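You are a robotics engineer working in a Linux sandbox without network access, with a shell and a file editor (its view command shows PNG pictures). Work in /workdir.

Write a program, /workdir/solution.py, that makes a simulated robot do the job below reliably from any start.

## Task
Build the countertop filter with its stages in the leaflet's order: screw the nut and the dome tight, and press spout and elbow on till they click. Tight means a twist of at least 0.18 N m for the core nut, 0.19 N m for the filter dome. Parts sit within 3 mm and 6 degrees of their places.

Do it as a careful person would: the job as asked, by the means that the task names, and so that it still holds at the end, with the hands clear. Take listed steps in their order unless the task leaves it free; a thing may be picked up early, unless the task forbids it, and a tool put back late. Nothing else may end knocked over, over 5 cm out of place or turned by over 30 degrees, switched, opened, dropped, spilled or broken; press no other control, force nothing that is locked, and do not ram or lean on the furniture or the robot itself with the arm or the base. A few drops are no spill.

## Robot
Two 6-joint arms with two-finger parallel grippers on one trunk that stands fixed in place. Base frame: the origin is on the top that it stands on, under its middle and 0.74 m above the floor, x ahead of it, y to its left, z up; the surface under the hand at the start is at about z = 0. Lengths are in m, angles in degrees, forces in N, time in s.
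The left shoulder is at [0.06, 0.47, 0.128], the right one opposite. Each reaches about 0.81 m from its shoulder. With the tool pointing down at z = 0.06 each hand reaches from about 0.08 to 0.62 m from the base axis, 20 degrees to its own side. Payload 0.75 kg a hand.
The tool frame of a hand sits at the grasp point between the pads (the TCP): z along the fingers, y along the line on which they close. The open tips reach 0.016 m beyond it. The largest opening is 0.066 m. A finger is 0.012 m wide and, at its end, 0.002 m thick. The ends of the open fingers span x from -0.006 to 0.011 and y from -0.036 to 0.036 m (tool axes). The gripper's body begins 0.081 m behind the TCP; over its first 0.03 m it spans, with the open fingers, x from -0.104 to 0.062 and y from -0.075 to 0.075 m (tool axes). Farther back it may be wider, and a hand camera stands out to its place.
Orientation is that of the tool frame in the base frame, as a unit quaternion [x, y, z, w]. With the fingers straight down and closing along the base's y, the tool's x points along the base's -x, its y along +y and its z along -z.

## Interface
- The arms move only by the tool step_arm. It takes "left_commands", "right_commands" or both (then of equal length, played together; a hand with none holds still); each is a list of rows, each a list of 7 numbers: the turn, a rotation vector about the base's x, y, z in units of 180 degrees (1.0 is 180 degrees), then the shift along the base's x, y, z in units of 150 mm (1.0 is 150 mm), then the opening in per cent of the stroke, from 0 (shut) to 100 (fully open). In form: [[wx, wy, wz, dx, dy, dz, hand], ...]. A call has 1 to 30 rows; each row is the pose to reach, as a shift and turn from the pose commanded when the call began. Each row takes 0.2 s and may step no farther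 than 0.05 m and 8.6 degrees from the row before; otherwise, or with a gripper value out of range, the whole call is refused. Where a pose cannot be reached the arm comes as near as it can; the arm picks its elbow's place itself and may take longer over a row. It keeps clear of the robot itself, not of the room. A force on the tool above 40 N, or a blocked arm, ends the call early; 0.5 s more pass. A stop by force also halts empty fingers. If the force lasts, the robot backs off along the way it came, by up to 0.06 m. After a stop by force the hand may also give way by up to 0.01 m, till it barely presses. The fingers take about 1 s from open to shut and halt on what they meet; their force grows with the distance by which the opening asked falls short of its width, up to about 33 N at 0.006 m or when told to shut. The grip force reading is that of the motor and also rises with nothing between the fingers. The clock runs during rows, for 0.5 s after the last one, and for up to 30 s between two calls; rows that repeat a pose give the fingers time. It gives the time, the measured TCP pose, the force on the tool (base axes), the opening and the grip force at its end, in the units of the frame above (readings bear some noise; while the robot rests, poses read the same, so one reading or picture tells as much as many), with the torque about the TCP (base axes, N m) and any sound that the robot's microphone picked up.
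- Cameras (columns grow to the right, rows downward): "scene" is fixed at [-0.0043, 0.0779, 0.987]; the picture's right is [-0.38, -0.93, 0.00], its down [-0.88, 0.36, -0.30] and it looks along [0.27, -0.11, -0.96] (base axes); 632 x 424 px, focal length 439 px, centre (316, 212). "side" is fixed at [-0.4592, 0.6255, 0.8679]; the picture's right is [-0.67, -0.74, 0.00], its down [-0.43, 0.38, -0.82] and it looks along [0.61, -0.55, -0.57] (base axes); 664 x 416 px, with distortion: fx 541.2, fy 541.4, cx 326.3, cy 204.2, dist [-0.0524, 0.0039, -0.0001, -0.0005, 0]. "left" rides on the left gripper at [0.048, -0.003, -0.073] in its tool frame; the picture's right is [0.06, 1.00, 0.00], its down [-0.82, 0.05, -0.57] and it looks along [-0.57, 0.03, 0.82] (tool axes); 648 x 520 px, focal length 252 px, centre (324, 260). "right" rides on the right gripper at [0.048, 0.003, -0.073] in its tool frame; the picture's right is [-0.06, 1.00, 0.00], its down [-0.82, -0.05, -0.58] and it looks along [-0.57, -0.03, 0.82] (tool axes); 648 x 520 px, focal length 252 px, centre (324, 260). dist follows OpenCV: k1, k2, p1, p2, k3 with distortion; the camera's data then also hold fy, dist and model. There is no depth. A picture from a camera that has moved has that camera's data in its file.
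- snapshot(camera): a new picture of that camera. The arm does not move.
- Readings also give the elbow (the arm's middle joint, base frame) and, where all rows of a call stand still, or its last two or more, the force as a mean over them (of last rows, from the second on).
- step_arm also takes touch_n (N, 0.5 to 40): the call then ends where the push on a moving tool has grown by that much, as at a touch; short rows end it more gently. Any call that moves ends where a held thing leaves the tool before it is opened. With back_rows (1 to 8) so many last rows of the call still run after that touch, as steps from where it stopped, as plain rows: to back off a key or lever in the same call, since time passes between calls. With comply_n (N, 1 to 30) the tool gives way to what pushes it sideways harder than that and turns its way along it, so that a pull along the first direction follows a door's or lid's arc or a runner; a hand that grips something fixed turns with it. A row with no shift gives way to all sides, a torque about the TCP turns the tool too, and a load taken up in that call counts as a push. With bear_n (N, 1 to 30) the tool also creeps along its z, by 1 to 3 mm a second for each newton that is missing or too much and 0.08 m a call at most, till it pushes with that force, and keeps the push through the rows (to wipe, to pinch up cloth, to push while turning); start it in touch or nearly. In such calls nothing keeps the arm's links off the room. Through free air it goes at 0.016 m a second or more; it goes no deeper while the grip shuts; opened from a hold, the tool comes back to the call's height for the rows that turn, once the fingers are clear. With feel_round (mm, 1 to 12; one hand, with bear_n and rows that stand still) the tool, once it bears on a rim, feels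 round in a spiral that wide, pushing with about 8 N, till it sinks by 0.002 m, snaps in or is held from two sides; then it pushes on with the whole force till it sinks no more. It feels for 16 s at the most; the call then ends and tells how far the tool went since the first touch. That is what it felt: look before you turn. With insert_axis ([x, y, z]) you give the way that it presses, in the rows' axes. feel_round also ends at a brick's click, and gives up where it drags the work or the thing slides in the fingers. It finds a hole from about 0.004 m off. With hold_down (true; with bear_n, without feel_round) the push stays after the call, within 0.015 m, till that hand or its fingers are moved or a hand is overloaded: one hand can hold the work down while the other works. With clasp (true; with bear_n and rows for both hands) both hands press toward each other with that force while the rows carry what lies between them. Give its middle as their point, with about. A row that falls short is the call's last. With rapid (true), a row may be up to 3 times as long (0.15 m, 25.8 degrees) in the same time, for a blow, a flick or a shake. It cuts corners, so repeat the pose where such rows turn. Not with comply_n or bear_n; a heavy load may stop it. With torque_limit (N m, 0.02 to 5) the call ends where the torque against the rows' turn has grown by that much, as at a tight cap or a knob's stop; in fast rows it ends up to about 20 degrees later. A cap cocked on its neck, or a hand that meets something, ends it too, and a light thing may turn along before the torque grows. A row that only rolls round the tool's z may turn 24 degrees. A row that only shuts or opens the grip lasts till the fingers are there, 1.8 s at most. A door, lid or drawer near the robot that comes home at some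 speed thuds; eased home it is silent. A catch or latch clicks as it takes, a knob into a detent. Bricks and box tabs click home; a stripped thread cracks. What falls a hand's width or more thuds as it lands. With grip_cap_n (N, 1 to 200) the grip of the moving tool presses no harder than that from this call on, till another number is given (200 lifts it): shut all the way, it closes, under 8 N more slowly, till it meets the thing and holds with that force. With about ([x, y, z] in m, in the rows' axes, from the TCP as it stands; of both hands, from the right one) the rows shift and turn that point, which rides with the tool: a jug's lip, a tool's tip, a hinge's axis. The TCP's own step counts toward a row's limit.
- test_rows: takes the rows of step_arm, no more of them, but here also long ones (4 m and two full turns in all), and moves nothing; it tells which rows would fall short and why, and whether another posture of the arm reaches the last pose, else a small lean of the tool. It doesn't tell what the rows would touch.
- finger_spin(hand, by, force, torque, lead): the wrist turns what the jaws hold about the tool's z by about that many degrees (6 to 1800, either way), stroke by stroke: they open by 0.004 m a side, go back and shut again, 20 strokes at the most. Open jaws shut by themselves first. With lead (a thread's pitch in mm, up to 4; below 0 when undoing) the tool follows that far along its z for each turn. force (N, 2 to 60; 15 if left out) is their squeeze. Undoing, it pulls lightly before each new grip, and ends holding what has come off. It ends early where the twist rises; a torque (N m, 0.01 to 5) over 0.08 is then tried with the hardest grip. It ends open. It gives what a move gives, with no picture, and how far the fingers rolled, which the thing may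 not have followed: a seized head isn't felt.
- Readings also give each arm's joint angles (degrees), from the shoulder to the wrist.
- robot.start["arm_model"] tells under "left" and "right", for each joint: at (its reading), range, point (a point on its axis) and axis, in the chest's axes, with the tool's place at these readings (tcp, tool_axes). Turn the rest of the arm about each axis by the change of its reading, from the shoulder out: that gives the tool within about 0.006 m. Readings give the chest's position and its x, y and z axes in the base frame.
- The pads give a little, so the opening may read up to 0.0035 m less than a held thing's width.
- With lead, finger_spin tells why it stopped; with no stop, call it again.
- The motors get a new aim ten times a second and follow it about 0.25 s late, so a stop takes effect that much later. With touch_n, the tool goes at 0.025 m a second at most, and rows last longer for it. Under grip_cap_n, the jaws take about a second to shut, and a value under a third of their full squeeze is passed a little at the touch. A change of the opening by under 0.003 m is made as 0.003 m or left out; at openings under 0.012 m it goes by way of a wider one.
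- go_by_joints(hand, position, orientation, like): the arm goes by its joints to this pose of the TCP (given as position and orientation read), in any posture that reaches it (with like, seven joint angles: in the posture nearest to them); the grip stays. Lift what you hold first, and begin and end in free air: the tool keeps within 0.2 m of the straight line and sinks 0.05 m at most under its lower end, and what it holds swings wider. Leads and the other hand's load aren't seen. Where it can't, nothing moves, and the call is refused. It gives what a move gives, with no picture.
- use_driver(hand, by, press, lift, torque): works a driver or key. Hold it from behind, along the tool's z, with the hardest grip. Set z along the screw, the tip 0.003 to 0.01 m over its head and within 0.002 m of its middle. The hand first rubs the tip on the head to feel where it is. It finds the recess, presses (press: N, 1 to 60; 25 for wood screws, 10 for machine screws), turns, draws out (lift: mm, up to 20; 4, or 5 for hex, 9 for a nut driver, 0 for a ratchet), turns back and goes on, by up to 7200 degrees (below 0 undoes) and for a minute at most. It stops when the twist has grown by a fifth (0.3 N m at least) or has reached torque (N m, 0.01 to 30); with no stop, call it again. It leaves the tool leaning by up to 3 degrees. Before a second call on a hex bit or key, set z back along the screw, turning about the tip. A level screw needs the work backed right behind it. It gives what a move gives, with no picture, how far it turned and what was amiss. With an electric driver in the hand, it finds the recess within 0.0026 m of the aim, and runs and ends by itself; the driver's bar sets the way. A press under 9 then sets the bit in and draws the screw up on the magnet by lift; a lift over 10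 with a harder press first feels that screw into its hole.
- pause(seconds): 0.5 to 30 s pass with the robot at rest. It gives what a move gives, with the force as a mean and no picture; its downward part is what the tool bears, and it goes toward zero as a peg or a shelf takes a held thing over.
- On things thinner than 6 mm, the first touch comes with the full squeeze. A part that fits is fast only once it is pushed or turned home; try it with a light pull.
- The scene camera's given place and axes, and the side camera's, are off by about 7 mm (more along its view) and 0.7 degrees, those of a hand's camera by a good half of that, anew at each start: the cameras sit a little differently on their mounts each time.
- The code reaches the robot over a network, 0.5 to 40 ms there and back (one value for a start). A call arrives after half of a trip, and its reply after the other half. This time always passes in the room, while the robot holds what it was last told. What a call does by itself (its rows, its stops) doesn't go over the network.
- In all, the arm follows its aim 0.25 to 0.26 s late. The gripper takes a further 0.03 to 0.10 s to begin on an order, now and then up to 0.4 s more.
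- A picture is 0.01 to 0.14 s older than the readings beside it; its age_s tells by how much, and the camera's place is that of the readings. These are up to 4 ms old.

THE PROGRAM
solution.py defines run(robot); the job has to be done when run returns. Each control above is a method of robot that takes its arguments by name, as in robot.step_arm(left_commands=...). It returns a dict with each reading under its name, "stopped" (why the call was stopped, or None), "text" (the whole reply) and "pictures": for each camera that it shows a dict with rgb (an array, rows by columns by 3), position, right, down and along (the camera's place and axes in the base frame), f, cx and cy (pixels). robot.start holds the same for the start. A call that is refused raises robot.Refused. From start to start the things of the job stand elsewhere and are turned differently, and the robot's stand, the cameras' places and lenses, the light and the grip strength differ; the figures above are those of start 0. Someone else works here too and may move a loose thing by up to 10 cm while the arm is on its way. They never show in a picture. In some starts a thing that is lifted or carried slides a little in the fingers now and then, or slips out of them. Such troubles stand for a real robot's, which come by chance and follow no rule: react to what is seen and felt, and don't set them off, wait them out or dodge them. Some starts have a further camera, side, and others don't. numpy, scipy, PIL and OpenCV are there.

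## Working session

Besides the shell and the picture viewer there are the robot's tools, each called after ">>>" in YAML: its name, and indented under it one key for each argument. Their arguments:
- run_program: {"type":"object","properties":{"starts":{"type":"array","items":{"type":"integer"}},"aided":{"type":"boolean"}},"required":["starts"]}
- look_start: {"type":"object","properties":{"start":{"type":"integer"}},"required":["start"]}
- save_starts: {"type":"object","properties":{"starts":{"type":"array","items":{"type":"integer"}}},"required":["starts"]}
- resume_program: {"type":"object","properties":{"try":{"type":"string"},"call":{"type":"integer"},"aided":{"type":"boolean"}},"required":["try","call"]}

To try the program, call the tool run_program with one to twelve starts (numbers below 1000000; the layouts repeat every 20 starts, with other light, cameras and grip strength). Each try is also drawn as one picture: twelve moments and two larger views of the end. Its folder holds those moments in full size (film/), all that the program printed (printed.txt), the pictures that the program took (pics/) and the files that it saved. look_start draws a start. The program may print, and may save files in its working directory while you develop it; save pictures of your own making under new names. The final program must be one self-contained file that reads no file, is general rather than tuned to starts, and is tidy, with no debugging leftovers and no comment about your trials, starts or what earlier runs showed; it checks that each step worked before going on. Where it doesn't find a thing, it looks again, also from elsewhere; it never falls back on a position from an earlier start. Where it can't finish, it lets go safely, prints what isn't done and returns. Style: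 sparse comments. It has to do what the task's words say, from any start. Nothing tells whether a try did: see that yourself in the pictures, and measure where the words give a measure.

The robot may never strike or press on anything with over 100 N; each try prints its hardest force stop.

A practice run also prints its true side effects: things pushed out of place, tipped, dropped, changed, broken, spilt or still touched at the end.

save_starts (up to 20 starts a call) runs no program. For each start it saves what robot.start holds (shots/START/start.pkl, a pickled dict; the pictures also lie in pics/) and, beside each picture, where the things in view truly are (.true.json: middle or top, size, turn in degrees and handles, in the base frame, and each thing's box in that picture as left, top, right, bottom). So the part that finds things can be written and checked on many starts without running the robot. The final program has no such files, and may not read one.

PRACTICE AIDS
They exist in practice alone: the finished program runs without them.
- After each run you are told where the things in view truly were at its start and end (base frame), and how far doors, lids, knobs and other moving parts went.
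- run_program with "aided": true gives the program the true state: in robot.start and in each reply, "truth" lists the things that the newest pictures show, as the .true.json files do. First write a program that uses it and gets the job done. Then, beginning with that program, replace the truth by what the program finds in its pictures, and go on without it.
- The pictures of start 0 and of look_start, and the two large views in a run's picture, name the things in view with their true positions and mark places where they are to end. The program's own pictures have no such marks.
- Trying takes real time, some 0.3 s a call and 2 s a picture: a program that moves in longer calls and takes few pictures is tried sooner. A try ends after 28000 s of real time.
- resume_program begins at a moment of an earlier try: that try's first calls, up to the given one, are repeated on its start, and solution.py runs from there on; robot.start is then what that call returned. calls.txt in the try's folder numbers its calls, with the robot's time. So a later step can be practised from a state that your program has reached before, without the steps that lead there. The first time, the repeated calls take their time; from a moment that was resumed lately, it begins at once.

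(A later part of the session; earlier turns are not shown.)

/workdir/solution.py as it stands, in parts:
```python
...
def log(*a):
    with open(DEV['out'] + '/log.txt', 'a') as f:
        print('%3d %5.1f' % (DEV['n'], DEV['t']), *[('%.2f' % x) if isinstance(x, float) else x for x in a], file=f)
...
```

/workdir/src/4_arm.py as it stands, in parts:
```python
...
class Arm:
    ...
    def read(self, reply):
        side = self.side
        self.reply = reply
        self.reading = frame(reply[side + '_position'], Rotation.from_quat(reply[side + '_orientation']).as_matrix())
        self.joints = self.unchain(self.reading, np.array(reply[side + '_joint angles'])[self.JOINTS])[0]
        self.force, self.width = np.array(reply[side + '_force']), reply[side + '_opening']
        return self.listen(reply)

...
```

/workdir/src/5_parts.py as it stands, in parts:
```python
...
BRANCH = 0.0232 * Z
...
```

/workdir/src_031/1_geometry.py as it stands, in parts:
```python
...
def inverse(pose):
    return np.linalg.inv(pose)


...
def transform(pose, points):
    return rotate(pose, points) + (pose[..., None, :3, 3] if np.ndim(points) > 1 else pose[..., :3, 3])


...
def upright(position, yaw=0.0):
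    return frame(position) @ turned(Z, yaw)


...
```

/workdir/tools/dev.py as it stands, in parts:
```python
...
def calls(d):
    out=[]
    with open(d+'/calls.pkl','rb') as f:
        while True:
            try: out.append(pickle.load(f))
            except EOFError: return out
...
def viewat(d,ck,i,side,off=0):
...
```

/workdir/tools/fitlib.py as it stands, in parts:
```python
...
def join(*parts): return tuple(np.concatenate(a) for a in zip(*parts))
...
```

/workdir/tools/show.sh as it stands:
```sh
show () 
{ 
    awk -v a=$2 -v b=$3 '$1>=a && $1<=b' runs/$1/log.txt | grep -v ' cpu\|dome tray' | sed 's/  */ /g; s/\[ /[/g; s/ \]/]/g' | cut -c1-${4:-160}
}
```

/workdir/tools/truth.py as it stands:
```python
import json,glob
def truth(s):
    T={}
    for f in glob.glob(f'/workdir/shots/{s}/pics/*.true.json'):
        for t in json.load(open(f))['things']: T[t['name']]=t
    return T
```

```bash
cd /workdir; . tools/show.sh; show 033_start3 224 300 170; echo ------; show 033_start12 195 250 170
```

```text
224 326.4 base q 0.86 n 362 c 0.30 [215.94 54.34 -0.16] tilt [-0.01 0.4] yaw -36.0 moved [0.06 -0.32 -1.01]
224 326.4 spot spout q 0.80 n 164 c 0.18 [254.31 1.64 30.03] tilt [-0.03 0.22] yaw -36.0 hook 0.72 rel 0.0
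224 326.4 askew 0.27
224 326.4 ===== inlet elbow
224 326.4 travel right [242.98 -235.34 202.47] margin 75.7 [120.48 137.63] 9
226 330.3 spot inlet elbow q 0.94 n 64 c 0.71 [217.69 -270.73 2.37] tilt [-0.1 0.08] yaw -90.1
226 330.3 spot core nut q 0.85 n 86 c 0.57 [183.32 -195.37 4.67] tilt [0. -0.04] yaw 0.0
226 330.3 plan inlet elbow [93] 1.50 5.87
226 330.3 travel right [215.76 -245.3 56.25] margin 4.0 [135.08 20.42] 9
228 336.1 inlet elbow q 0.86 n 73 c 0.71 [217.26 -270.79 2.96] tilt [0.12 0.58] yaw -91.2 moved [-0.43 -0.06 0.59]
230 338.4 settle 2 [-0.56 0.36 -0.02] [0.09 -0.17 0.43]
230 338.4 lower 15.36 push -1.5 [-0.56 0.36] [0.09 -0.17 0.43] [-2. -6.4 1.] 42.00
231 339.7 lower 8.54 push 2.3 [-0.68 -1.73] [0.01 0.05 -0.2] [1.9 1.3 3.1] 42.00
232 341.1 lower 0.53 push -0.4 [0.57 0.09] [0.01 0.04 -0.19] [0.8 0.3 3.] 42.00
232 341.1 settle 0 [0.57 0.09 -0.53] [0.01 0.04 -0.19]
233 342.2 gripped 17.30 28.10
234 343.6 detour 0.03
234 343.6 detour 0.01
234 343.6 travel right [147.29 131.09 88.69] margin -7.1 [28.87 15.] 31
237 371.5 held q 0.69 n 74 c 0.15 [-0.41 0.87 0.68] tilt [1.78 -1.46] yaw -0.6 turned [1.45 1.79 -0.63]
237 371.5 base q 0.73 n 117 c 0.28 [216.15 56.26 -0.] tilt [0.1 0.09] yaw -36.0 moved [0.21 1.92 0.16]
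237 371.5 misplaced [12.9 58.11 2.43]
243 379.0 settle 5 [-0.7 0.78 1.97] [0.23 -0.2 0.2]
244 379.0 held q 0.61 n 74 c 0.15 [-0.31 -0.1 0.6] tilt [0.23 0.12] yaw 0.4 turned [-0.12 0.23 0.38]
244 379.0 base q 0.70 n 129 c 0.27 [215.98 56.15 -0.06] tilt [0.04 -0.05] yaw -35.9 moved [-0.18 -0.11 -0.06]
244 379.0 misplaced [1.16 46.67 0.33]
246 383.6 settle 2 [-0.66 -0.39 -0.6] [-0.19 -0.06 0.26]
247 383.6 held q 0.61 n 69 c 0.19 [1.66 2.26 -2.99] tilt [2.16 -4.95] yaw -1.1 turned [4.94 2.21 -1.19]
247 383.6 base q 0.70 n 131 c 0.26 [215.79 56.24 0.08] tilt [0.05 -0.] yaw -35.9 moved [-0.19 0.09 0.14]
247 383.6 misplaced [1.84 53.53 5.25]
247 383.6 TROUBLE the right arm cannot reach that far
249 387.0 detour 0.03
249 387.0 travel right [199.9 -460. 288.] margin 1.0 [10. 50.] 49
252 400.1 base [215.85 55.59 0.07] -36.39 [0.74, 0.74, 0.74]
252 400.1 sediment stage [290. 245.] 0.71
252 400.1 alloy stage [200. 374.] 0.54
252 400.1 carbon stage [359. 305.] 0.43
252 400.1 mineral stage [200. 245.] 0.65
252 400.1 stone stage [290. 371.] 0.37
252 400.1 core seal [239. 308.] 0.84
252 400.1 core nut [182. -193.] 0.66
252 400.1 pressure plate [185. -130.] 0.55
252 400.1 detour 0.03
252 400.1 detour 0.01
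252 400.1 travel right [142.5 133.31 88.21] margin 2.1 [49.84 15.15] 39
255 439.4 held q 0.64 n 59 c 0.18 [-0.48 -2.28 1.64] tilt [0.66 -1.31] yaw 5.7 turned [1.35 0.59 5.64]
255 439.4 base q 0.76 n 122 c 0.29 [216.09 56.21 0.14] tilt [0.06 -0.03] yaw -36.0 moved [0.24 0.62 0.07]
255 439.4 misplaced [22.89 58.32 2.99]
261 447.3 settle 5 [-1.6 0.66 -1.14] [-0.08 -0.01 -0.13]
262 447.3 held q 0.71 n 69 c 0.19 [1.3 -0.13 -2.04] tilt [5.45 -5.17] yaw -0.9 turned [5.13 5.52 -1.14]
262 447.3 base q 0.56 n 139 c 0.28 [216.05 56.27 -0.08] tilt [0.1 0.03] yaw -35.9 moved [-0.04 0.05 -0.22]
262 447.3 misplaced [5.26 55.04 7.54]
268 455.5 settle 5 [0.15 0.14 -0.65] [0.42 0.62 0.33]
269 455.5 held q 0.63 n 60 c 0.25 [0. 0.28 3.09] tilt [-2.32 0.44] yaw -0.9 turned [-0.42 -2.33 -0.86]
269 455.5 base q 0.64 n 119 c 0.28 [215.99 56.44 0.25] tilt [-0.02 -0.14] yaw -35.9 moved [-0.07 0.17 0.34]
269 455.5 misplaced [0.76 45.86 1.71]
275 463.8 settle 5 [0.84 -0.27 1.58] [0.38 -0.13 -0.32]
276 463.8 held q 0.66 n 61 c 0.22 [-1.64 -0.09 -1.62] tilt [-9.25 -1.95] yaw 0.2 turned [1.93 -9.3 0.4]
276 463.8 base q 0.64 n 116 c 0.27 [215.87 56.45 0.03] tilt [0.23 0.08] yaw -35.8 moved [-0.11 0.01 -0.22]
276 463.8 misplaced [7.02 45.92 9.31]
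276 463.8 TROUBLE the right arm cannot reach that far
279 469.3 detour 0.03
279 469.3 travel right [218. -245.6 73.67] margin 2.4 [1.93 42.96] 33
282 481.0 settle 1 [0.01 -0.64 -0.12] [0.14 -0.18 -0.21]
282 481.0 lower 34.12 push 0.2 [0.01 -0.64] [0.14 -0.18 -0.21] [0.8 -0.4 3.1] 17.30
283 482.3 lower 26.42 push 0.6 [1.04 -0.23] [0.12 -0.19 -0.29] [1.1 0. 2.8] 17.30
284 483.6 lower 18.12 push -1.0 [0.36 0.88] [-0.04 0.21 0.13] [-0.3 1.2 3.] 17.30
285 485.0 lower 12.94 push 5.5 [-0.53 -2.11] [-0.45 0.33 0.36] [-2. 1.4 12.5] 17.40
286 486.3 lower 8.05 push 9.0 [-1.22 -4.01] [-0.87 0.36 0.11] [0.1 5.1 12.2] 17.40
287 487.9 lower 1.81 push 4.8 [-1.09 -2.49] [-0.37 0.16 -0.1] [0.5 3.8 7.3] 17.40
288 489.0 lower -0.11 push 4.5 [-0.69 -1.59] [-0.12 0.09 -0.] [0.1 2.6 6.] 17.30
291 492.9 travel right [199.9 -460. 288.] margin 4.0 [28.05 50.] 16
293 496.9 base [215.81 55.58 0.02] -36.48 [0.73, 0.73, 0.73]
293 496.9 sediment stage [290. 245.] 0.70
293 496.9 alloy stage [200. 374.] 0.54
293 496.9 carbon stage [359. 305.] 0.42
293 496.9 mineral stage [200. 245.] 0.66
293 496.9 stone stage [290. 371.] 0.39
293 496.9 inlet elbow [215. -250.] 0.30
293 496.9 core seal [239. 308.] 0.83
293 496.9 core nut [179. -202.] 0.64
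293 496.9 pressure plate [182. -139.] 0.59
293 496.9 ===== inlet elbow
293 496.9 travel right [219.61 -239.64 207.89] margin 27.3 [52.25 130.4] 11
295 511.0 spot core nut q 0.86 n 86 c 0.38 [181.88 -203.55 4.4] tilt [-0.04 -0.07] yaw -0.0
295 511.0 spot inlet elbow q 0.78 n 55 c 0.74 [216.17 -247.15 4.33] tilt [-0.09 0.12] yaw 89.6
295 511.0 plan inlet elbow [93] 1.50 6.79
295 511.0 travel right [217.95 -272.6 58.21] margin 3.8 [128.91 20.42] 26
297 519.8 inlet elbow q 0.35 n 74 c 0.55 [216.96 -249.84 3.94] tilt [-0.08 -0.39] yaw 95.3 moved [0.79 -2.69 -0.39]
297 519.8 TROUBLE the inlet elbow is not where it was
------
195 305.9 spot inlet elbow q 0.89 n 57 c 0.37 [265.82 -333.2 3.12] tilt [-0.1 0.09] yaw -91.6
195 305.9 spot core nut q 0.84 n 86 c 0.30 [234.03 -257.03 5.09] tilt [0. -0.09] yaw 0.0
195 305.9 spot pressure plate q 0.79 n 71 c 0.50 [236.8 -191.9 11.52] tilt [-0.01 -0.08] yaw -0.0
195 305.9 plan inlet elbow [93] 1.50 4.05
195 305.9 travel right [264.54 -307.73 57.] margin 2.3 [142.5 20.42] 11
197 312.4 inlet elbow q 0.73 n 73 c 0.66 [264.68 -332.2 2.85] tilt [0.21 0.03] yaw -93.0 moved [-1.14 1. -0.27]
203 318.4 settle 5 [1.1 0.89 0.66] [0.52 -0.54 -0.27]
203 318.4 lower 14.68 push -2.8 [1.1 0.89] [0.52 -0.54 -0.27] [-2.1 -5.6 0.4] 42.00
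204 319.8 lower 8.61 push 3.3 [-0.15 -2.36] [-0.07 0.11 -0.2] [0.6 -0.1 3.8] 42.00
205 321.1 lower 0.96 push 1.3 [0.95 -1.55] [0.03 -0.21 -0.03] [-0.1 1.5 3.7] 42.00
206 322.2 lower 0.08 push 0.2 [0.34 -0.5] [0.14 -0.01 -0.23] [-0.1 2.4 4.4] 42.00
206 322.2 settle 0 [0.34 -0.5 -0.08] [0.14 -0.01 -0.23]
207 323.3 gripped 17.50 23.80
208 324.6 detour 0.03
208 324.6 travel right [202.18 92.01 89.3] margin 2.7 [28.34 15.28] 24
210 338.6 held q 0.65 n 72 c 0.18 [1.14 -0.18 0.11] tilt [4.21 -4.4] yaw 0.9 turned [4.44 4.19 0.74]
210 338.6 base q 0.72 n 111 c 0.36 [258.14 -0.06 -0.79] tilt [-0.28 -0.01] yaw -45.0 moved [-1.9 0.66 -1.35]
210 338.6 misplaced [14.27 55.98 5.98]
216 345.9 settle 5 [-0.65 0.63 2.63] [-0.1 -0.26 -0.01]
217 345.9 held q 0.59 n 70 c 0.25 [-0.58 2.82 -0.09] tilt [-1.39 -0.81] yaw -1.8 turned [0.83 -1.38 -1.77]
217 345.9 base q 0.75 n 107 c 0.29 [257.92 -0.19 -0.71] tilt [-0.1 -0.04] yaw -45.2 moved [-0.22 -0.13 0.08]
217 345.9 misplaced [2.34 45.54 1.22]
220 350.1 settle 3 [-0.37 -0.5 1.53] [-0.01 0.12 0.21]
221 350.1 (wide search, near had 0.53)
221 350.1 held q 0.60 n 73 c 0.23 [-1.41 0.86 2.81] tilt [-11.53 -31.06] yaw -8.3 turned [33.71 -10.64 -5.52]
221 350.1 base q 0.75 n 110 c 0.33 [257.96 -0.15 -0.69] tilt [0.02 -0.03] yaw -45.2 moved [0.04 0.04 0.02]
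221 350.1 misplaced [18.7 45.81 31.51]
221 350.1 TROUBLE the right arm cannot reach that far
224 354.8 detour 0.03
224 354.8 travel right [200. -460. 287.9] margin 4.4 [6.46 43.54] 40
227 378.8 base [259.02 -0.47 -0.] -44.24 [0.71, 0.72, 0.72]
227 378.8 sediment stage [350. 185.] 0.71
227 378.8 alloy stage [269. 320.] 0.48
227 378.8 carbon stage [422. 245.] 0.35
227 378.8 mineral stage [260. 191.] 0.55
227 378.8 stone stage [356. 314.] 0.41
227 378.8 core seal [302. 251.] 0.79
227 378.8 core nut [236. -259.] 0.63
227 378.8 pressure plate [236. -193.] 0.49
227 378.8 detour 0.03
227 378.8 detour 0.01
227 378.8 travel right [207.11 98.79 90.78] margin -99.0 [47.71 15.28] None
227 378.8 TROUBLE the right arm did not get there: no clear way
229 410.7 travel right [274.73 -307.28 75.33] margin 17.1 [46.31 42.12] 21
231 416.6 settle 1 [-0.11 -0.37 1.9] [0.09 -0.34 0.22]
231 416.6 lower 32.10 push -3.9 [-0.11 -0.37] [0.09 -0.34 0.22] [2. 0.7 2.8] 17.40
232 417.9 lower 25.06 push 2.0 [-0.69 -0.57] [-0.11 0.13 0.25] [1.3 0.5 3.] 17.40
233 419.3 lower 16.63 push -1.0 [-1.04 -0.41] [0.29 -0.04 -0.11] [1.2 0.5 2.6] 17.40
234 420.6 lower 9.18 push 1.2 [0.8 -0.82] [0.04 -0.07 0.05] [1.2 0.7 3.9] 17.40
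235 421.9 lower 1.99 push 1.7 [2.33 0.46] [0.03 -0.1 0.09] [-0.4 2.1 4.8] 17.40
236 423.0 lower 0.00 push 0.0 [1.54 0.45] [0.06 -0.2 -0.01] [-8.8 -4.9 3.7] 17.40
239 426.6 travel right [200. -460. 287.9] margin 6.5 [31.55 50.] 13
241 430.0 base [259.02 -0.46 -0.01] -44.26 [0.72, 0.72, 0.72]
241 430.0 sediment stage [350. 185.] 0.71
241 430.0 alloy stage [266. 320.] 0.47
241 430.0 carbon stage [422. 242.] 0.37
241 430.0 mineral stage [260. 191.] 0.54
241 430.0 stone stage [356. 314.] 0.42
241 430.0 inlet elbow [254. -310.] 0.16
241 430.0 core seal [302. 251.] 0.79
241 430.0 core nut [239. -259.] 0.65
241 430.0 pressure plate [239. -193.] 0.49
241 430.0 ===== inlet elbow
241 430.0 travel right [285.71 -282.16 204.71] margin 25.3 [50.32 144.92] 10
243 443.2 spot core nut q 0.99 n 83 c 0.37 [236.93 -258.15 4.79] tilt [0.03 -0.05] yaw 0.0
243 443.2 spot inlet elbow q 0.55 n 56 c 0.45 [256.7 -313.17 3.9] tilt [0.15 -0.02] yaw 146.3
243 443.2 plan inlet elbow [93] 1.50 4.17
243 443.2 travel right [278.94 -325.64 57.78] margin 4.0 [140.88 20.42] 13
245 449.9 (wide search, near had 0.42)
245 449.9 inlet elbow q 0.53 n 73 c 0.47 [258.54 -310.2 2.5] tilt [3.28 -1.46] yaw 126.8 moved [1.85 2.96 -1.4]
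245 449.9 TROUBLE the inlet elbow is not where it was
249 455.4 travel right [200. -460. 287.9] margin 25.0 [52.41 50.] 10
```

```bash
cd /workdir; ls runs/033_start3/fits | tail -22 | tr '\n' ' '; python3 tools/fits.py 3 2 174,90,474,330 033_start3/237_held 033_start3/244_held 033_start3/247_held 033_start12/210_held 033_start12/217_held 033_start12/221_held; cat tools/fits.py; cat src/0_dev.txt
```

```text
224_base.jpg 224_spot_spout.jpg 226_spot_core_nut.jpg 226_spot_inlet_elbow.jpg 228_inlet_elbow.jpg 237_base.jpg 237_held.jpg 244_base.jpg 244_held.jpg 247_base.jpg 247_held.jpg 255_base.jpg 255_held.jpg 262_base.jpg 262_held.jpg 269_base.jpg 269_held.jpg 276_base.jpg 276_held.jpg 295_spot_core_nut.jpg 295_spot_inlet_elbow.jpg 297_inlet_elbow.jpg import sys,cv2,numpy as np
# usage: fits.py cols scale x0,y0,x1,y1(orig px) run/name ...
cols,sc=int(sys.argv[1]),float(sys.argv[2]); box=[2*int(v) for v in sys.argv[3].split(',')]
ims=[]
for a in sys.argv[4:]:
    r,n=a.split('/'); im=cv2.imread(f'/workdir/runs/{r}/fits/{n}.jpg')[box[1]:box[3],box[0]:box[2]]
    im=cv2.resize(im,None,fx=sc/2,fy=sc/2,interpolation=cv2.INTER_AREA if sc<2 else cv2.INTER_CUBIC); cv2.putText(im,a,(3,14),0,0.5,(0,255,255),1); ims.append(im)
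while len(ims)%cols: ims.append(0*ims[0])
cv2.imwrite('/workdir/v/a.png',np.vstack([np.hstack(ims[i:i+cols]) for i in range(0,len(ims),cols)]))


import os, pickle, time
np.set_printoptions(precision=2, suppress=True, linewidth=200)
DEV = dict(calls=[], trace=[], n=0, t=0, quiet=False, out='.')
def log(*a):
    with open(DEV['out'] + '/log.txt', 'a') as f:
        print('%3d %5.1f' % (DEV['n'], DEV['t']), *[('%.2f' % x) if isinstance(x, float) else x for x in a], file=f)
def trace(kind, **k): DEV['trace'].append((kind, k))
def note(tag, view, fit, *a):
    log(tag, 'q %.2f n %d c %.2f' % (fit.quality, fit.count, getattr(fit, 'colour', 0)), 1000 * fit.pose[:3, 3], 'tilt', np.degrees(fit.pose[:2, 2]), 'yaw %.1f' % heading(fit.pose[:, 0]), *a)
    im = np.clip(view.image[..., ::-1], 0, 255).astype(np.uint8).copy(); im[~view.free] //= 2
    im = cv2.resize(im, None, fx=2, fy=2)
    if id(view) in getattr(fit, 'marks', {}):
        for p, o, g in zip(*fit.marks[id(view)]):
            cv2.circle(im, tuple(map(int, (2 * p + 0.5).round())), 1, (0, 255, 0) if abs(o) < 1 and g > 0.034 else (0, 0, 255), -1)
    os.makedirs(DEV['out'] + '/fits', exist_ok=True)
    cv2.imwrite(DEV['out'] + '/fits/%03d_%s.jpg' % (DEV['n'], tag.replace(' ', '_')), im, [1, 85])
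class Recorder:
    def __init__(s, robot):
        s.robot, s.start, s.Refused = robot, robot.start, robot.Refused
        s.keep('start', {}, robot.start)
    def keep(s, name, k, r):
        r = dict(r)
        if 'pictures' in r:
            r['pictures'] = {c: dict(p, rgb=cv2.imencode('.png', p['rgb'], [16, 1])[1]) for c, p in r['pictures'].items()}
        with open('calls.pkl', 'ab') as f: pickle.dump((name, k, r), f)
    def __getattr__(s, name):
        def call(**k):
            DEV['n'] += 1
            r = getattr(s.robot, name)(**k); s.keep(name, k, r)
            DEV['t'] = r.get('t', DEV['t']); DEV['truth'] = r.get('truth', DEV.get('truth'))
            usual = ('stops so far', 'left_', 'right_', 'chest', 't:', 'left joints allow', 'right joints allow', 'taken', 'truth')
            odd = [l for l in r['text'].split('\n') if l and not l.startswith(usual)]
            if odd and name != 'snapshot': log('      >>', name, odd)
            return r
        return call
class _Out(pickle.Pickler):
    def persistent_id(s, o): return o.name if isinstance(o, Part) else None
class _In(pickle.Unpickler):
    def persistent_load(s, n): return next(p for p in PARTS if p.name == n)
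def checkpoint(job, tag, **extra):
    log('=====', tag)
    st = dict(job={k: v for k, v in job.__dict__.items() if k not in ('robot', 'arms')}, n=DEV['n'], extra=extra,
              arms={h: {k: v for k, v in a.__dict__.items() if k != 'robot'} for h, a in job.arms.items()})
    with open(DEV['out'] + '/ck_%03d_%s.pkl' % (DEV['n'], tag.replace(' ', '_')), 'wb') as f: _Out(f).dump(st)
def restore(robot, path):
    st = _In(open(path, 'rb')).load(); job = Job.__new__(Job); job.__dict__.update(st['job']); job.robot = robot; job.arms = {}
    for h, d in st['arms'].items():
        a = job.arms[h] = Arm.__new__(Arm); a.__dict__.update(d); a.robot = robot
    DEV['n'] = st['n']; job.__dict__.setdefault('shunned', [])
    return job, st['extra']
def truly(robot, camera, *names):
    r = robot.snapshot(camera=camera)
    for t in (r.get('truth') or {}).get('things', []) if isinstance(r.get('truth'), dict) else r.get('truth') or []:
        if any(n in t['name'] for n in names): log('   TRUE', t['name'], t['centre'], 'yaw', t.get('yaw'), 'tilt', t.get('tilt'), t.get('foot_top_z'))
    return r
def layout(robot):
    p = np.array(robot.start['left_position'] + robot.start['right_position'])
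    T = robot.start['truth']; T = T.get('things', T) if isinstance(T, dict) else T
    b = next(t for t in T if t['name'] == 'filter base')
    import json
    def base(s):
        J = json.load(open('/workdir/shots/%d/pics/000_scene.true.json' % s)); J = J.get('things', J) if isinstance(J, dict) else J
        return next(t for t in J if t['name'] == 'filter base')['centre']
    return int(np.argmin([np.linalg.norm(np.subtract(base(s), b['centre'])) for s in range(20)]))
def tell(arm, tag):
    log(tag, 1000 * arm.tool[:3, 3], 'tilt', np.degrees(arm.tool[:2, 2]), 'j5 %.1f' % arm.joints[5], arm.force, arm.reply[arm.side + '_ft_torque'], 'w %.1f' % (1000 * arm.width), 'push %.1f' % arm.push)
```

View /workdir/v/a.png

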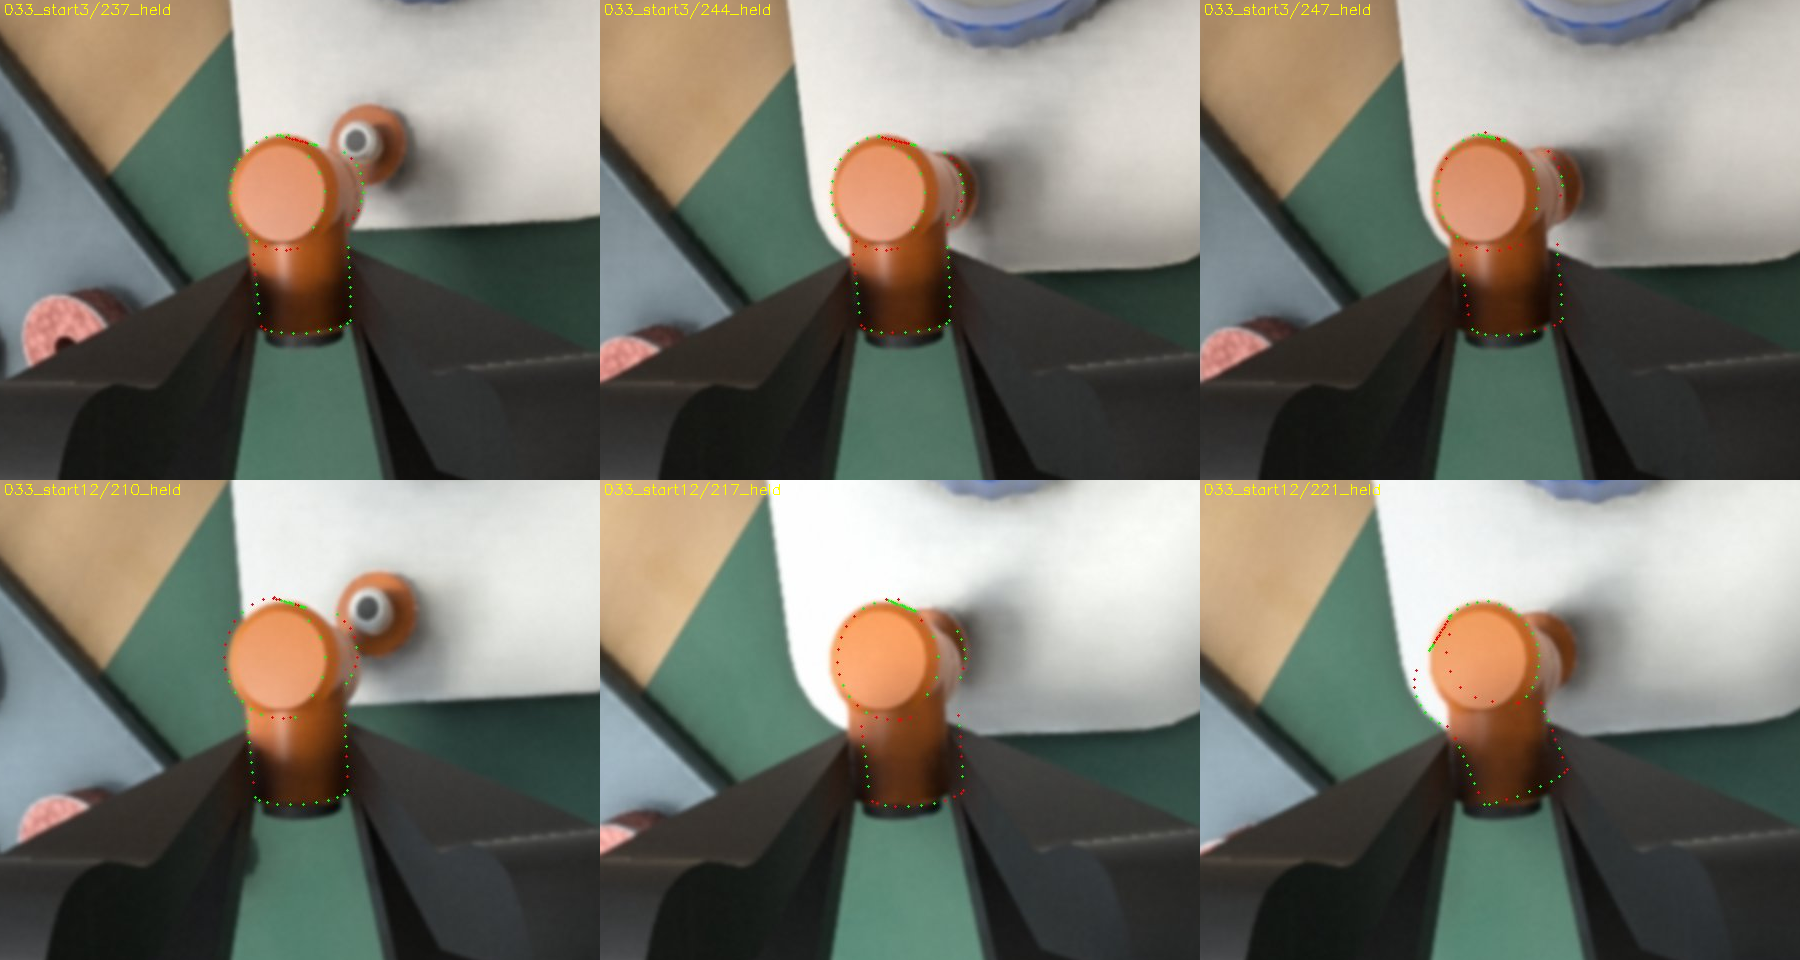

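```bash
cd /workdir; cat tools/dev.py; ls runs/033_start3/*.pkl; ls tools; python3 - <<'E'
exec(open('/workdir/tools/dev.py').read())
C=calls('runs/033_start3')
r=C[237][2]
print(C[237][0]); T=r['truth']
for t in (T['things'] if isinstance(T,dict) else T):
    if t['name'] in('inlet elbow','filter base'): print(t)
E
```

```text
import glob,pickle,json,time,sys,os
for _f in sorted(glob.glob('/workdir/src/[1-9]_*.py')): exec(compile(open(_f).read(),_f,'exec'))
exec(open("/workdir/src/0_dev.txt").read()); DEV["out"]="/workdir/v"
exec(open('/workdir/tools/truth.py').read())
def draw(v,shape=None,pose=None,fit=None,sc=2,crop=None,pad=25,size=None):
    im=np.clip(v.image[...,::-1],0,255).astype(np.uint8); im=im.copy(); im[~v.free]//=2
    if fit is not None and id(v) in getattr(fit,'marks',{}): px,off,g=fit.marks[id(v)]; good=(np.abs(off)<1)&(g>0.034)
    elif shape is not None:
        P,a,seen=outline(shape.edges,inverse(v.place)@pose); px=v.pixels(P)[seen]; good=np.ones(len(px),bool)
    else: px=np.zeros((0,2)); good=[]
    H,W=v.free.shape
    if crop=='auto':
        crop=(0,0,W,H) if not len(px) else (int(np.clip(px[:,0].min()-pad,0,W-10)),int(np.clip(px[:,1].min()-pad,0,H-10)),int(np.clip(px[:,0].max()+pad,10,W)),int(np.clip(px[:,1].max()+pad,10,H)))
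    if crop is None: crop=(0,0,W,H)
    im=im[crop[1]:crop[3],crop[0]:crop[2]]
    if size: sc=size/max(im.shape[:2])
    im=cv2.resize(im,None,fx=sc,fy=sc,interpolation=cv2.INTER_CUBIC)
    for p,gd in zip(px,good): cv2.circle(im,tuple(map(int,((p-crop[:2]+0.5)*sc-0.5).round())),1,(0,255,0) if gd else (0,0,255),-1)
    return im
def grid(ims,cols,out='/workdir/v/a.png',labels=None):
    h=max(i.shape[0] for i in ims); w=max(i.shape[1] for i in ims)
    M=np.zeros(((len(ims)+cols-1)//cols*h,cols*w,3),np.uint8)
    for k,i in enumerate(ims):
        M[k//cols*h:k//cols*h+i.shape[0],k%cols*w:k%cols*w+i.shape[1]]=i
        if labels: cv2.putText(M,str(labels[k]),(k%cols*w+2,k//cols*h+12),0,0.42,(0,255,255),1)
    cv2.imwrite(out,M)
def loadlog(d): return pickle.load(open(d+'/log.pkl','rb'))
def calls(d):
    out=[]
    with open(d+'/calls.pkl','rb') as f:
        while True:
            try: out.append(pickle.load(f))
            except EOFError: return out
def decode(r):
    r=dict(r)
    if 'pictures' in r: r['pictures']={c:dict(p,rgb=cv2.imdecode(p['rgb'],1)) for c,p in r['pictures'].items()}
    return r
class Fake:
    class Refused(Exception): pass
    def __init__(s,start): s.start=start
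class Replay:
    class Refused(Exception): pass
    class End(BaseException): pass
    def __init__(s,d):
        s.L=calls(d); s.start=decode(s.L[0][2]); s.i=0
    def __getattr__(s,name):
        def call(**k):
            s.i+=1; DEV['n']=s.i
            if s.i>=len(s.L): raise Replay.End()
            if s.L[s.i][0]!=name: print('mismatch',s.i,name,s.L[s.i][0]); raise Replay.End()
            return decode(s.L[s.i][2])
        return call
def replay(d,f=None):
    os.system('rm -rf /workdir/v/log.txt /workdir/v/fits'); import traceback
    try: (f or run)(Replay(d))
    except (Exception,Replay.End):
        tb=sys.exc_info()[2]; traceback.print_exc(limit=-1); fr=[]
        while tb: fr.append(tb.tb_frame); tb=tb.tb_next
        return {x.f_code.co_name:x.f_locals for x in fr}
def scatter(series,title='',size=(400,300)):
    im=np.full((size[1],size[0],3),255,np.uint8); X_=np.concatenate([s[0] for s in series]); Y_=np.concatenate([s[1] for s in series])
    x0,x1,y0,y1=X_.min(),X_.max(),Y_.min(),Y_.max(); f=lambda x,y:(int(10+(x-x0)/(x1-x0+1e-9)*(size[0]-20)),int(size[1]-10-(y-y0)/(y1-y0+1e-9)*(size[1]-40)))
    cv2.line(im,f(0,y0),f(0,y1),(200,200,200)); cv2.line(im,f(x0,0),f(x1,0),(200,200,200))
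    for s,c in zip(series,[(200,0,0),(0,0,220),(0,150,0),(0,150,200),(150,0,150)]):
        for x,y in zip(*s): cv2.circle(im,f(x,y),2,c,-1)
    cv2.putText(im,'%s x[%.2f,%.2f] y[%.2f,%.2f]'%(title,x0,x1,y0,y1),(2,14),0,0.42,(0,0,0),1); return im
def viewat(d,ck,i,side,off=0):
    L=calls(d); job,_=restore(None,ck); a=job.arms[side]
    j=i-off-1
    while side+'_opening' not in L[j][2]: j-=1
    a.read(L[j][2])
    class R:
        def snapshot(s,camera): return decode(L[i-off][2])
    a.robot=R(); return job,a,a.look()
runs/033_start3/calls.pkl
runs/033_start3/ck_026_filter_dome.pkl
runs/033_start3/ck_053_filter_dome_above.pkl
runs/033_start3/ck_123_filter_dome_snug.pkl
runs/033_start3/ck_139_spout.pkl
runs/033_start3/ck_178_spout_above.pkl
runs/033_start3/ck_193_spout_loose.pkl
runs/033_start3/ck_224_inlet_elbow.pkl
runs/033_start3/ck_293_inlet_elbow.pkl
runs/033_start3/trace.pkl
an2.py
an2b.py
build.py
c1.py
c2.py
c3.py
c4.py
c5.py
c6.py
c7.py
c8.py
crop.py
dev.py
ed.py
fitlib.py
fits.py
g1.py
g2.py
g3.py
g4.py
g5.py
g6.py
g7.py
g8.py
h1.py
lagan.py
logm.py
mont.py
pics.py
s1.py
s2.py
s3.py
s4.py
s5.py
s6.py
shapefit.py
show.sh
sim.py
stiff.py
t1.py
t2.py
t3.py
t4.py
t5.py
t6.py
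t7.py
tr.py
truth.py
u1.py
u2.py
u3.py
u4.py
snapshot
{'name': 'filter base', 'centre': [0.213, 0.042, 0.082], 'size': [0.17, 0.12, 0.164], 'yaw': -36.0, 'tilt': 0, 'foot_top_z': [0.0, 0.164]}
{'name': 'inlet elbow', 'centre': [0.16, 0.111, 0.076], 'size': [0.038, 0.02, 0.034], 'yaw': -36.0, 'tilt': 3, 'foot_top_z': [0.058, 0.094]}
```

```bash
cd /workdir; cat > tools/k1.py <<'E'
# dataset of in-hand elbow views
exec(open('/workdir/tools/dev.py').read())
import re
data=[]
for d in sorted(glob.glob('runs/033_*'))+sorted(glob.glob('runs/031_*')):
    cks=sorted(glob.glob(d+'/ck_*_inlet_elbow.pkl'))
    if not cks: continue
    n0=int(cks[0].split('ck_')[1][:3]); L=calls(d)
    lines=[l.split() for l in open(d+'/log.txt') if l[:3].strip().isdigit() and int(l[:3])>=n0]
    grip=next((int(l[0]) for l in lines if l[2]=='gripped'),None)
    if grip is None: continue
    hov=[l for l in lines if l[2]=='inlet' and l[4]=='q' and int(l[0])<grip][-1]
    job,arm,view=viewat(d,cks[0],int(hov[0]),'right')
    txt=' '.join(hov); nums=re.findall(r'-?\d+\.?\d*',txt.split(' c ')[1])
    pos=np.array(nums[1:4],float)/1000; yaw=float(nums[6])
    place=upright(pos,yaw); arm.read(L[grip][2]); g0=inverse(arm.tool)@place
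    nextgrip=next((int(l[0]) for l in lines if l[2]=='gripped' and int(l[0])>grip),9999)
    views=[]
    for k,l in enumerate(lines):
        if l[2]=='held' and grip<int(l[0])<nextgrip:
            i=int(l[0]); b=lines[k+1]
            if b[2]!='base': continue
            nums=re.findall(r'-?\d+\.?\d*',' '.join(b).split(' c ')[1]); base=upright(np.array(nums[1:4],float)/1000,float(nums[6]))
            j=i-1
            while 'right_opening' not in L[j][2]: j-=1
            T=L[i][2]['truth']; T=T['things'] if isinstance(T,dict) else T
            T={t['name']:t for t in T if t['name'] in('inlet elbow','filter base')}
            rj={k:v for k,v in L[j][2].items() if k not in('pictures','truth')}
            views.append((i,rj,{k:v for k,v in L[i][2].items() if k!='truth'},base,T))
    data.append((d,cks[0],g0,views))
    print(d,len(views),'branch axis in tool',g0[:3,0].round(2),'sleeve',g0[:3,2].round(2), 'y off %.1f'%(1000*transform(g0,BRANCH-0.02*X)[1]), '%.1f'%(1000*transform(g0,BRANCH)[1]))
pickle.dump(data,open('/workdir/v/elbow_held.pkl','wb'))
E
python3 tools/k1.py
```

```text
runs/033_start1 5 branch axis in tool [-0.94  0.01  0.34] sleeve [-0.34 -0.   -0.94] y off 0.1 0.3
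runs/033_start10 4 branch axis in tool [ 0.82 -0.01  0.58] sleeve [ 0.58  0.   -0.82] y off 0.9 0.7
runs/033_start12 3 branch axis in tool [0.94 0.   0.34] sleeve [ 0.33 -0.26 -0.91] y off 0.1 0.1
runs/033_start13 3 branch axis in tool [ 0.94 -0.01  0.34] sleeve [ 0.33  0.26 -0.91] y off 0.0 -0.1
runs/033_start16 7 branch axis in tool [ 0.82 -0.    0.57] sleeve [ 0.57 -0.   -0.82] y off 0.2 0.1
runs/033_start17 14 branch axis in tool [-0.94 -0.    0.34] sleeve [-0.33 -0.26 -0.91] y off -0.3 -0.3
runs/033_start19 4 branch axis in tool [ 1. -0.  0.] sleeve [ 0.    0.51 -0.86] y off 0.4 0.4
runs/033_start2 3 branch axis in tool [0.98 0.   0.17] sleeve [ 0.17  0.26 -0.95] y off -0.6 -0.5
runs/033_start3 7 branch axis in tool [0.94 0.   0.34] sleeve [ 0.33 -0.26 -0.91] y off -0.5 -0.5
runs/033_start6 5 branch axis in tool [ 0.99 -0.   -0.17] sleeve [-0.15  0.51 -0.85] y off 0.4 0.4
runs/033_start7 13 branch axis in tool [ 0.98 -0.    0.18] sleeve [ 0.15  0.5  -0.85] y off 0.6 0.6
runs/033_start8 4 branch axis in tool [-0.98 -0.    0.18] sleeve [-0.15 -0.5  -0.85] y off 0.8 0.7
runs/031_start0 2 branch axis in tool [ 0.82 -0.01  0.57] sleeve [ 0.57  0.   -0.82] y off 0.3 0.2
runs/031_start1 2 branch axis in tool [ 0.98  0.   -0.17] sleeve [-0.15  0.51 -0.85] y off -0.4 -0.3
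runs/031_start10 5 branch axis in tool [0.82 0.   0.57] sleeve [ 0.57 -0.   -0.82] y off -0.0 0.0
runs/031_start12 2 branch axis in tool [0.94 0.   0.35] sleeve [ 0.34 -0.26 -0.91] y off 0.5 0.5
runs/031_start13 2 branch axis in tool [ 0.82 -0.    0.57] sleeve [ 0.57 -0.   -0.82] y off -0.5 -0.6
runs/031_start14 2 branch axis in tool [ 0.94 -0.    0.34] sleeve [ 0.32  0.26 -0.91] y off 0.9 0.9
runs/031_start16 3 branch axis in tool [0.82 0.   0.57] sleeve [ 0.57 -0.   -0.82] y off 0.1 0.1
runs/031_start3 3 branch axis in tool [ 0.86 -0.    0.51] sleeve [ 0.44 -0.5  -0.74] y off -0.3 -0.4
runs/031_start4 4 branch axis in tool [0.82 0.   0.58] sleeve [ 0.58  0.   -0.82] y off 1.1 1.1
runs/031_start5 3 branch axis in tool [-0.94  0.    0.35] sleeve [-0.33 -0.26 -0.91] y off 0.7 0.7
```

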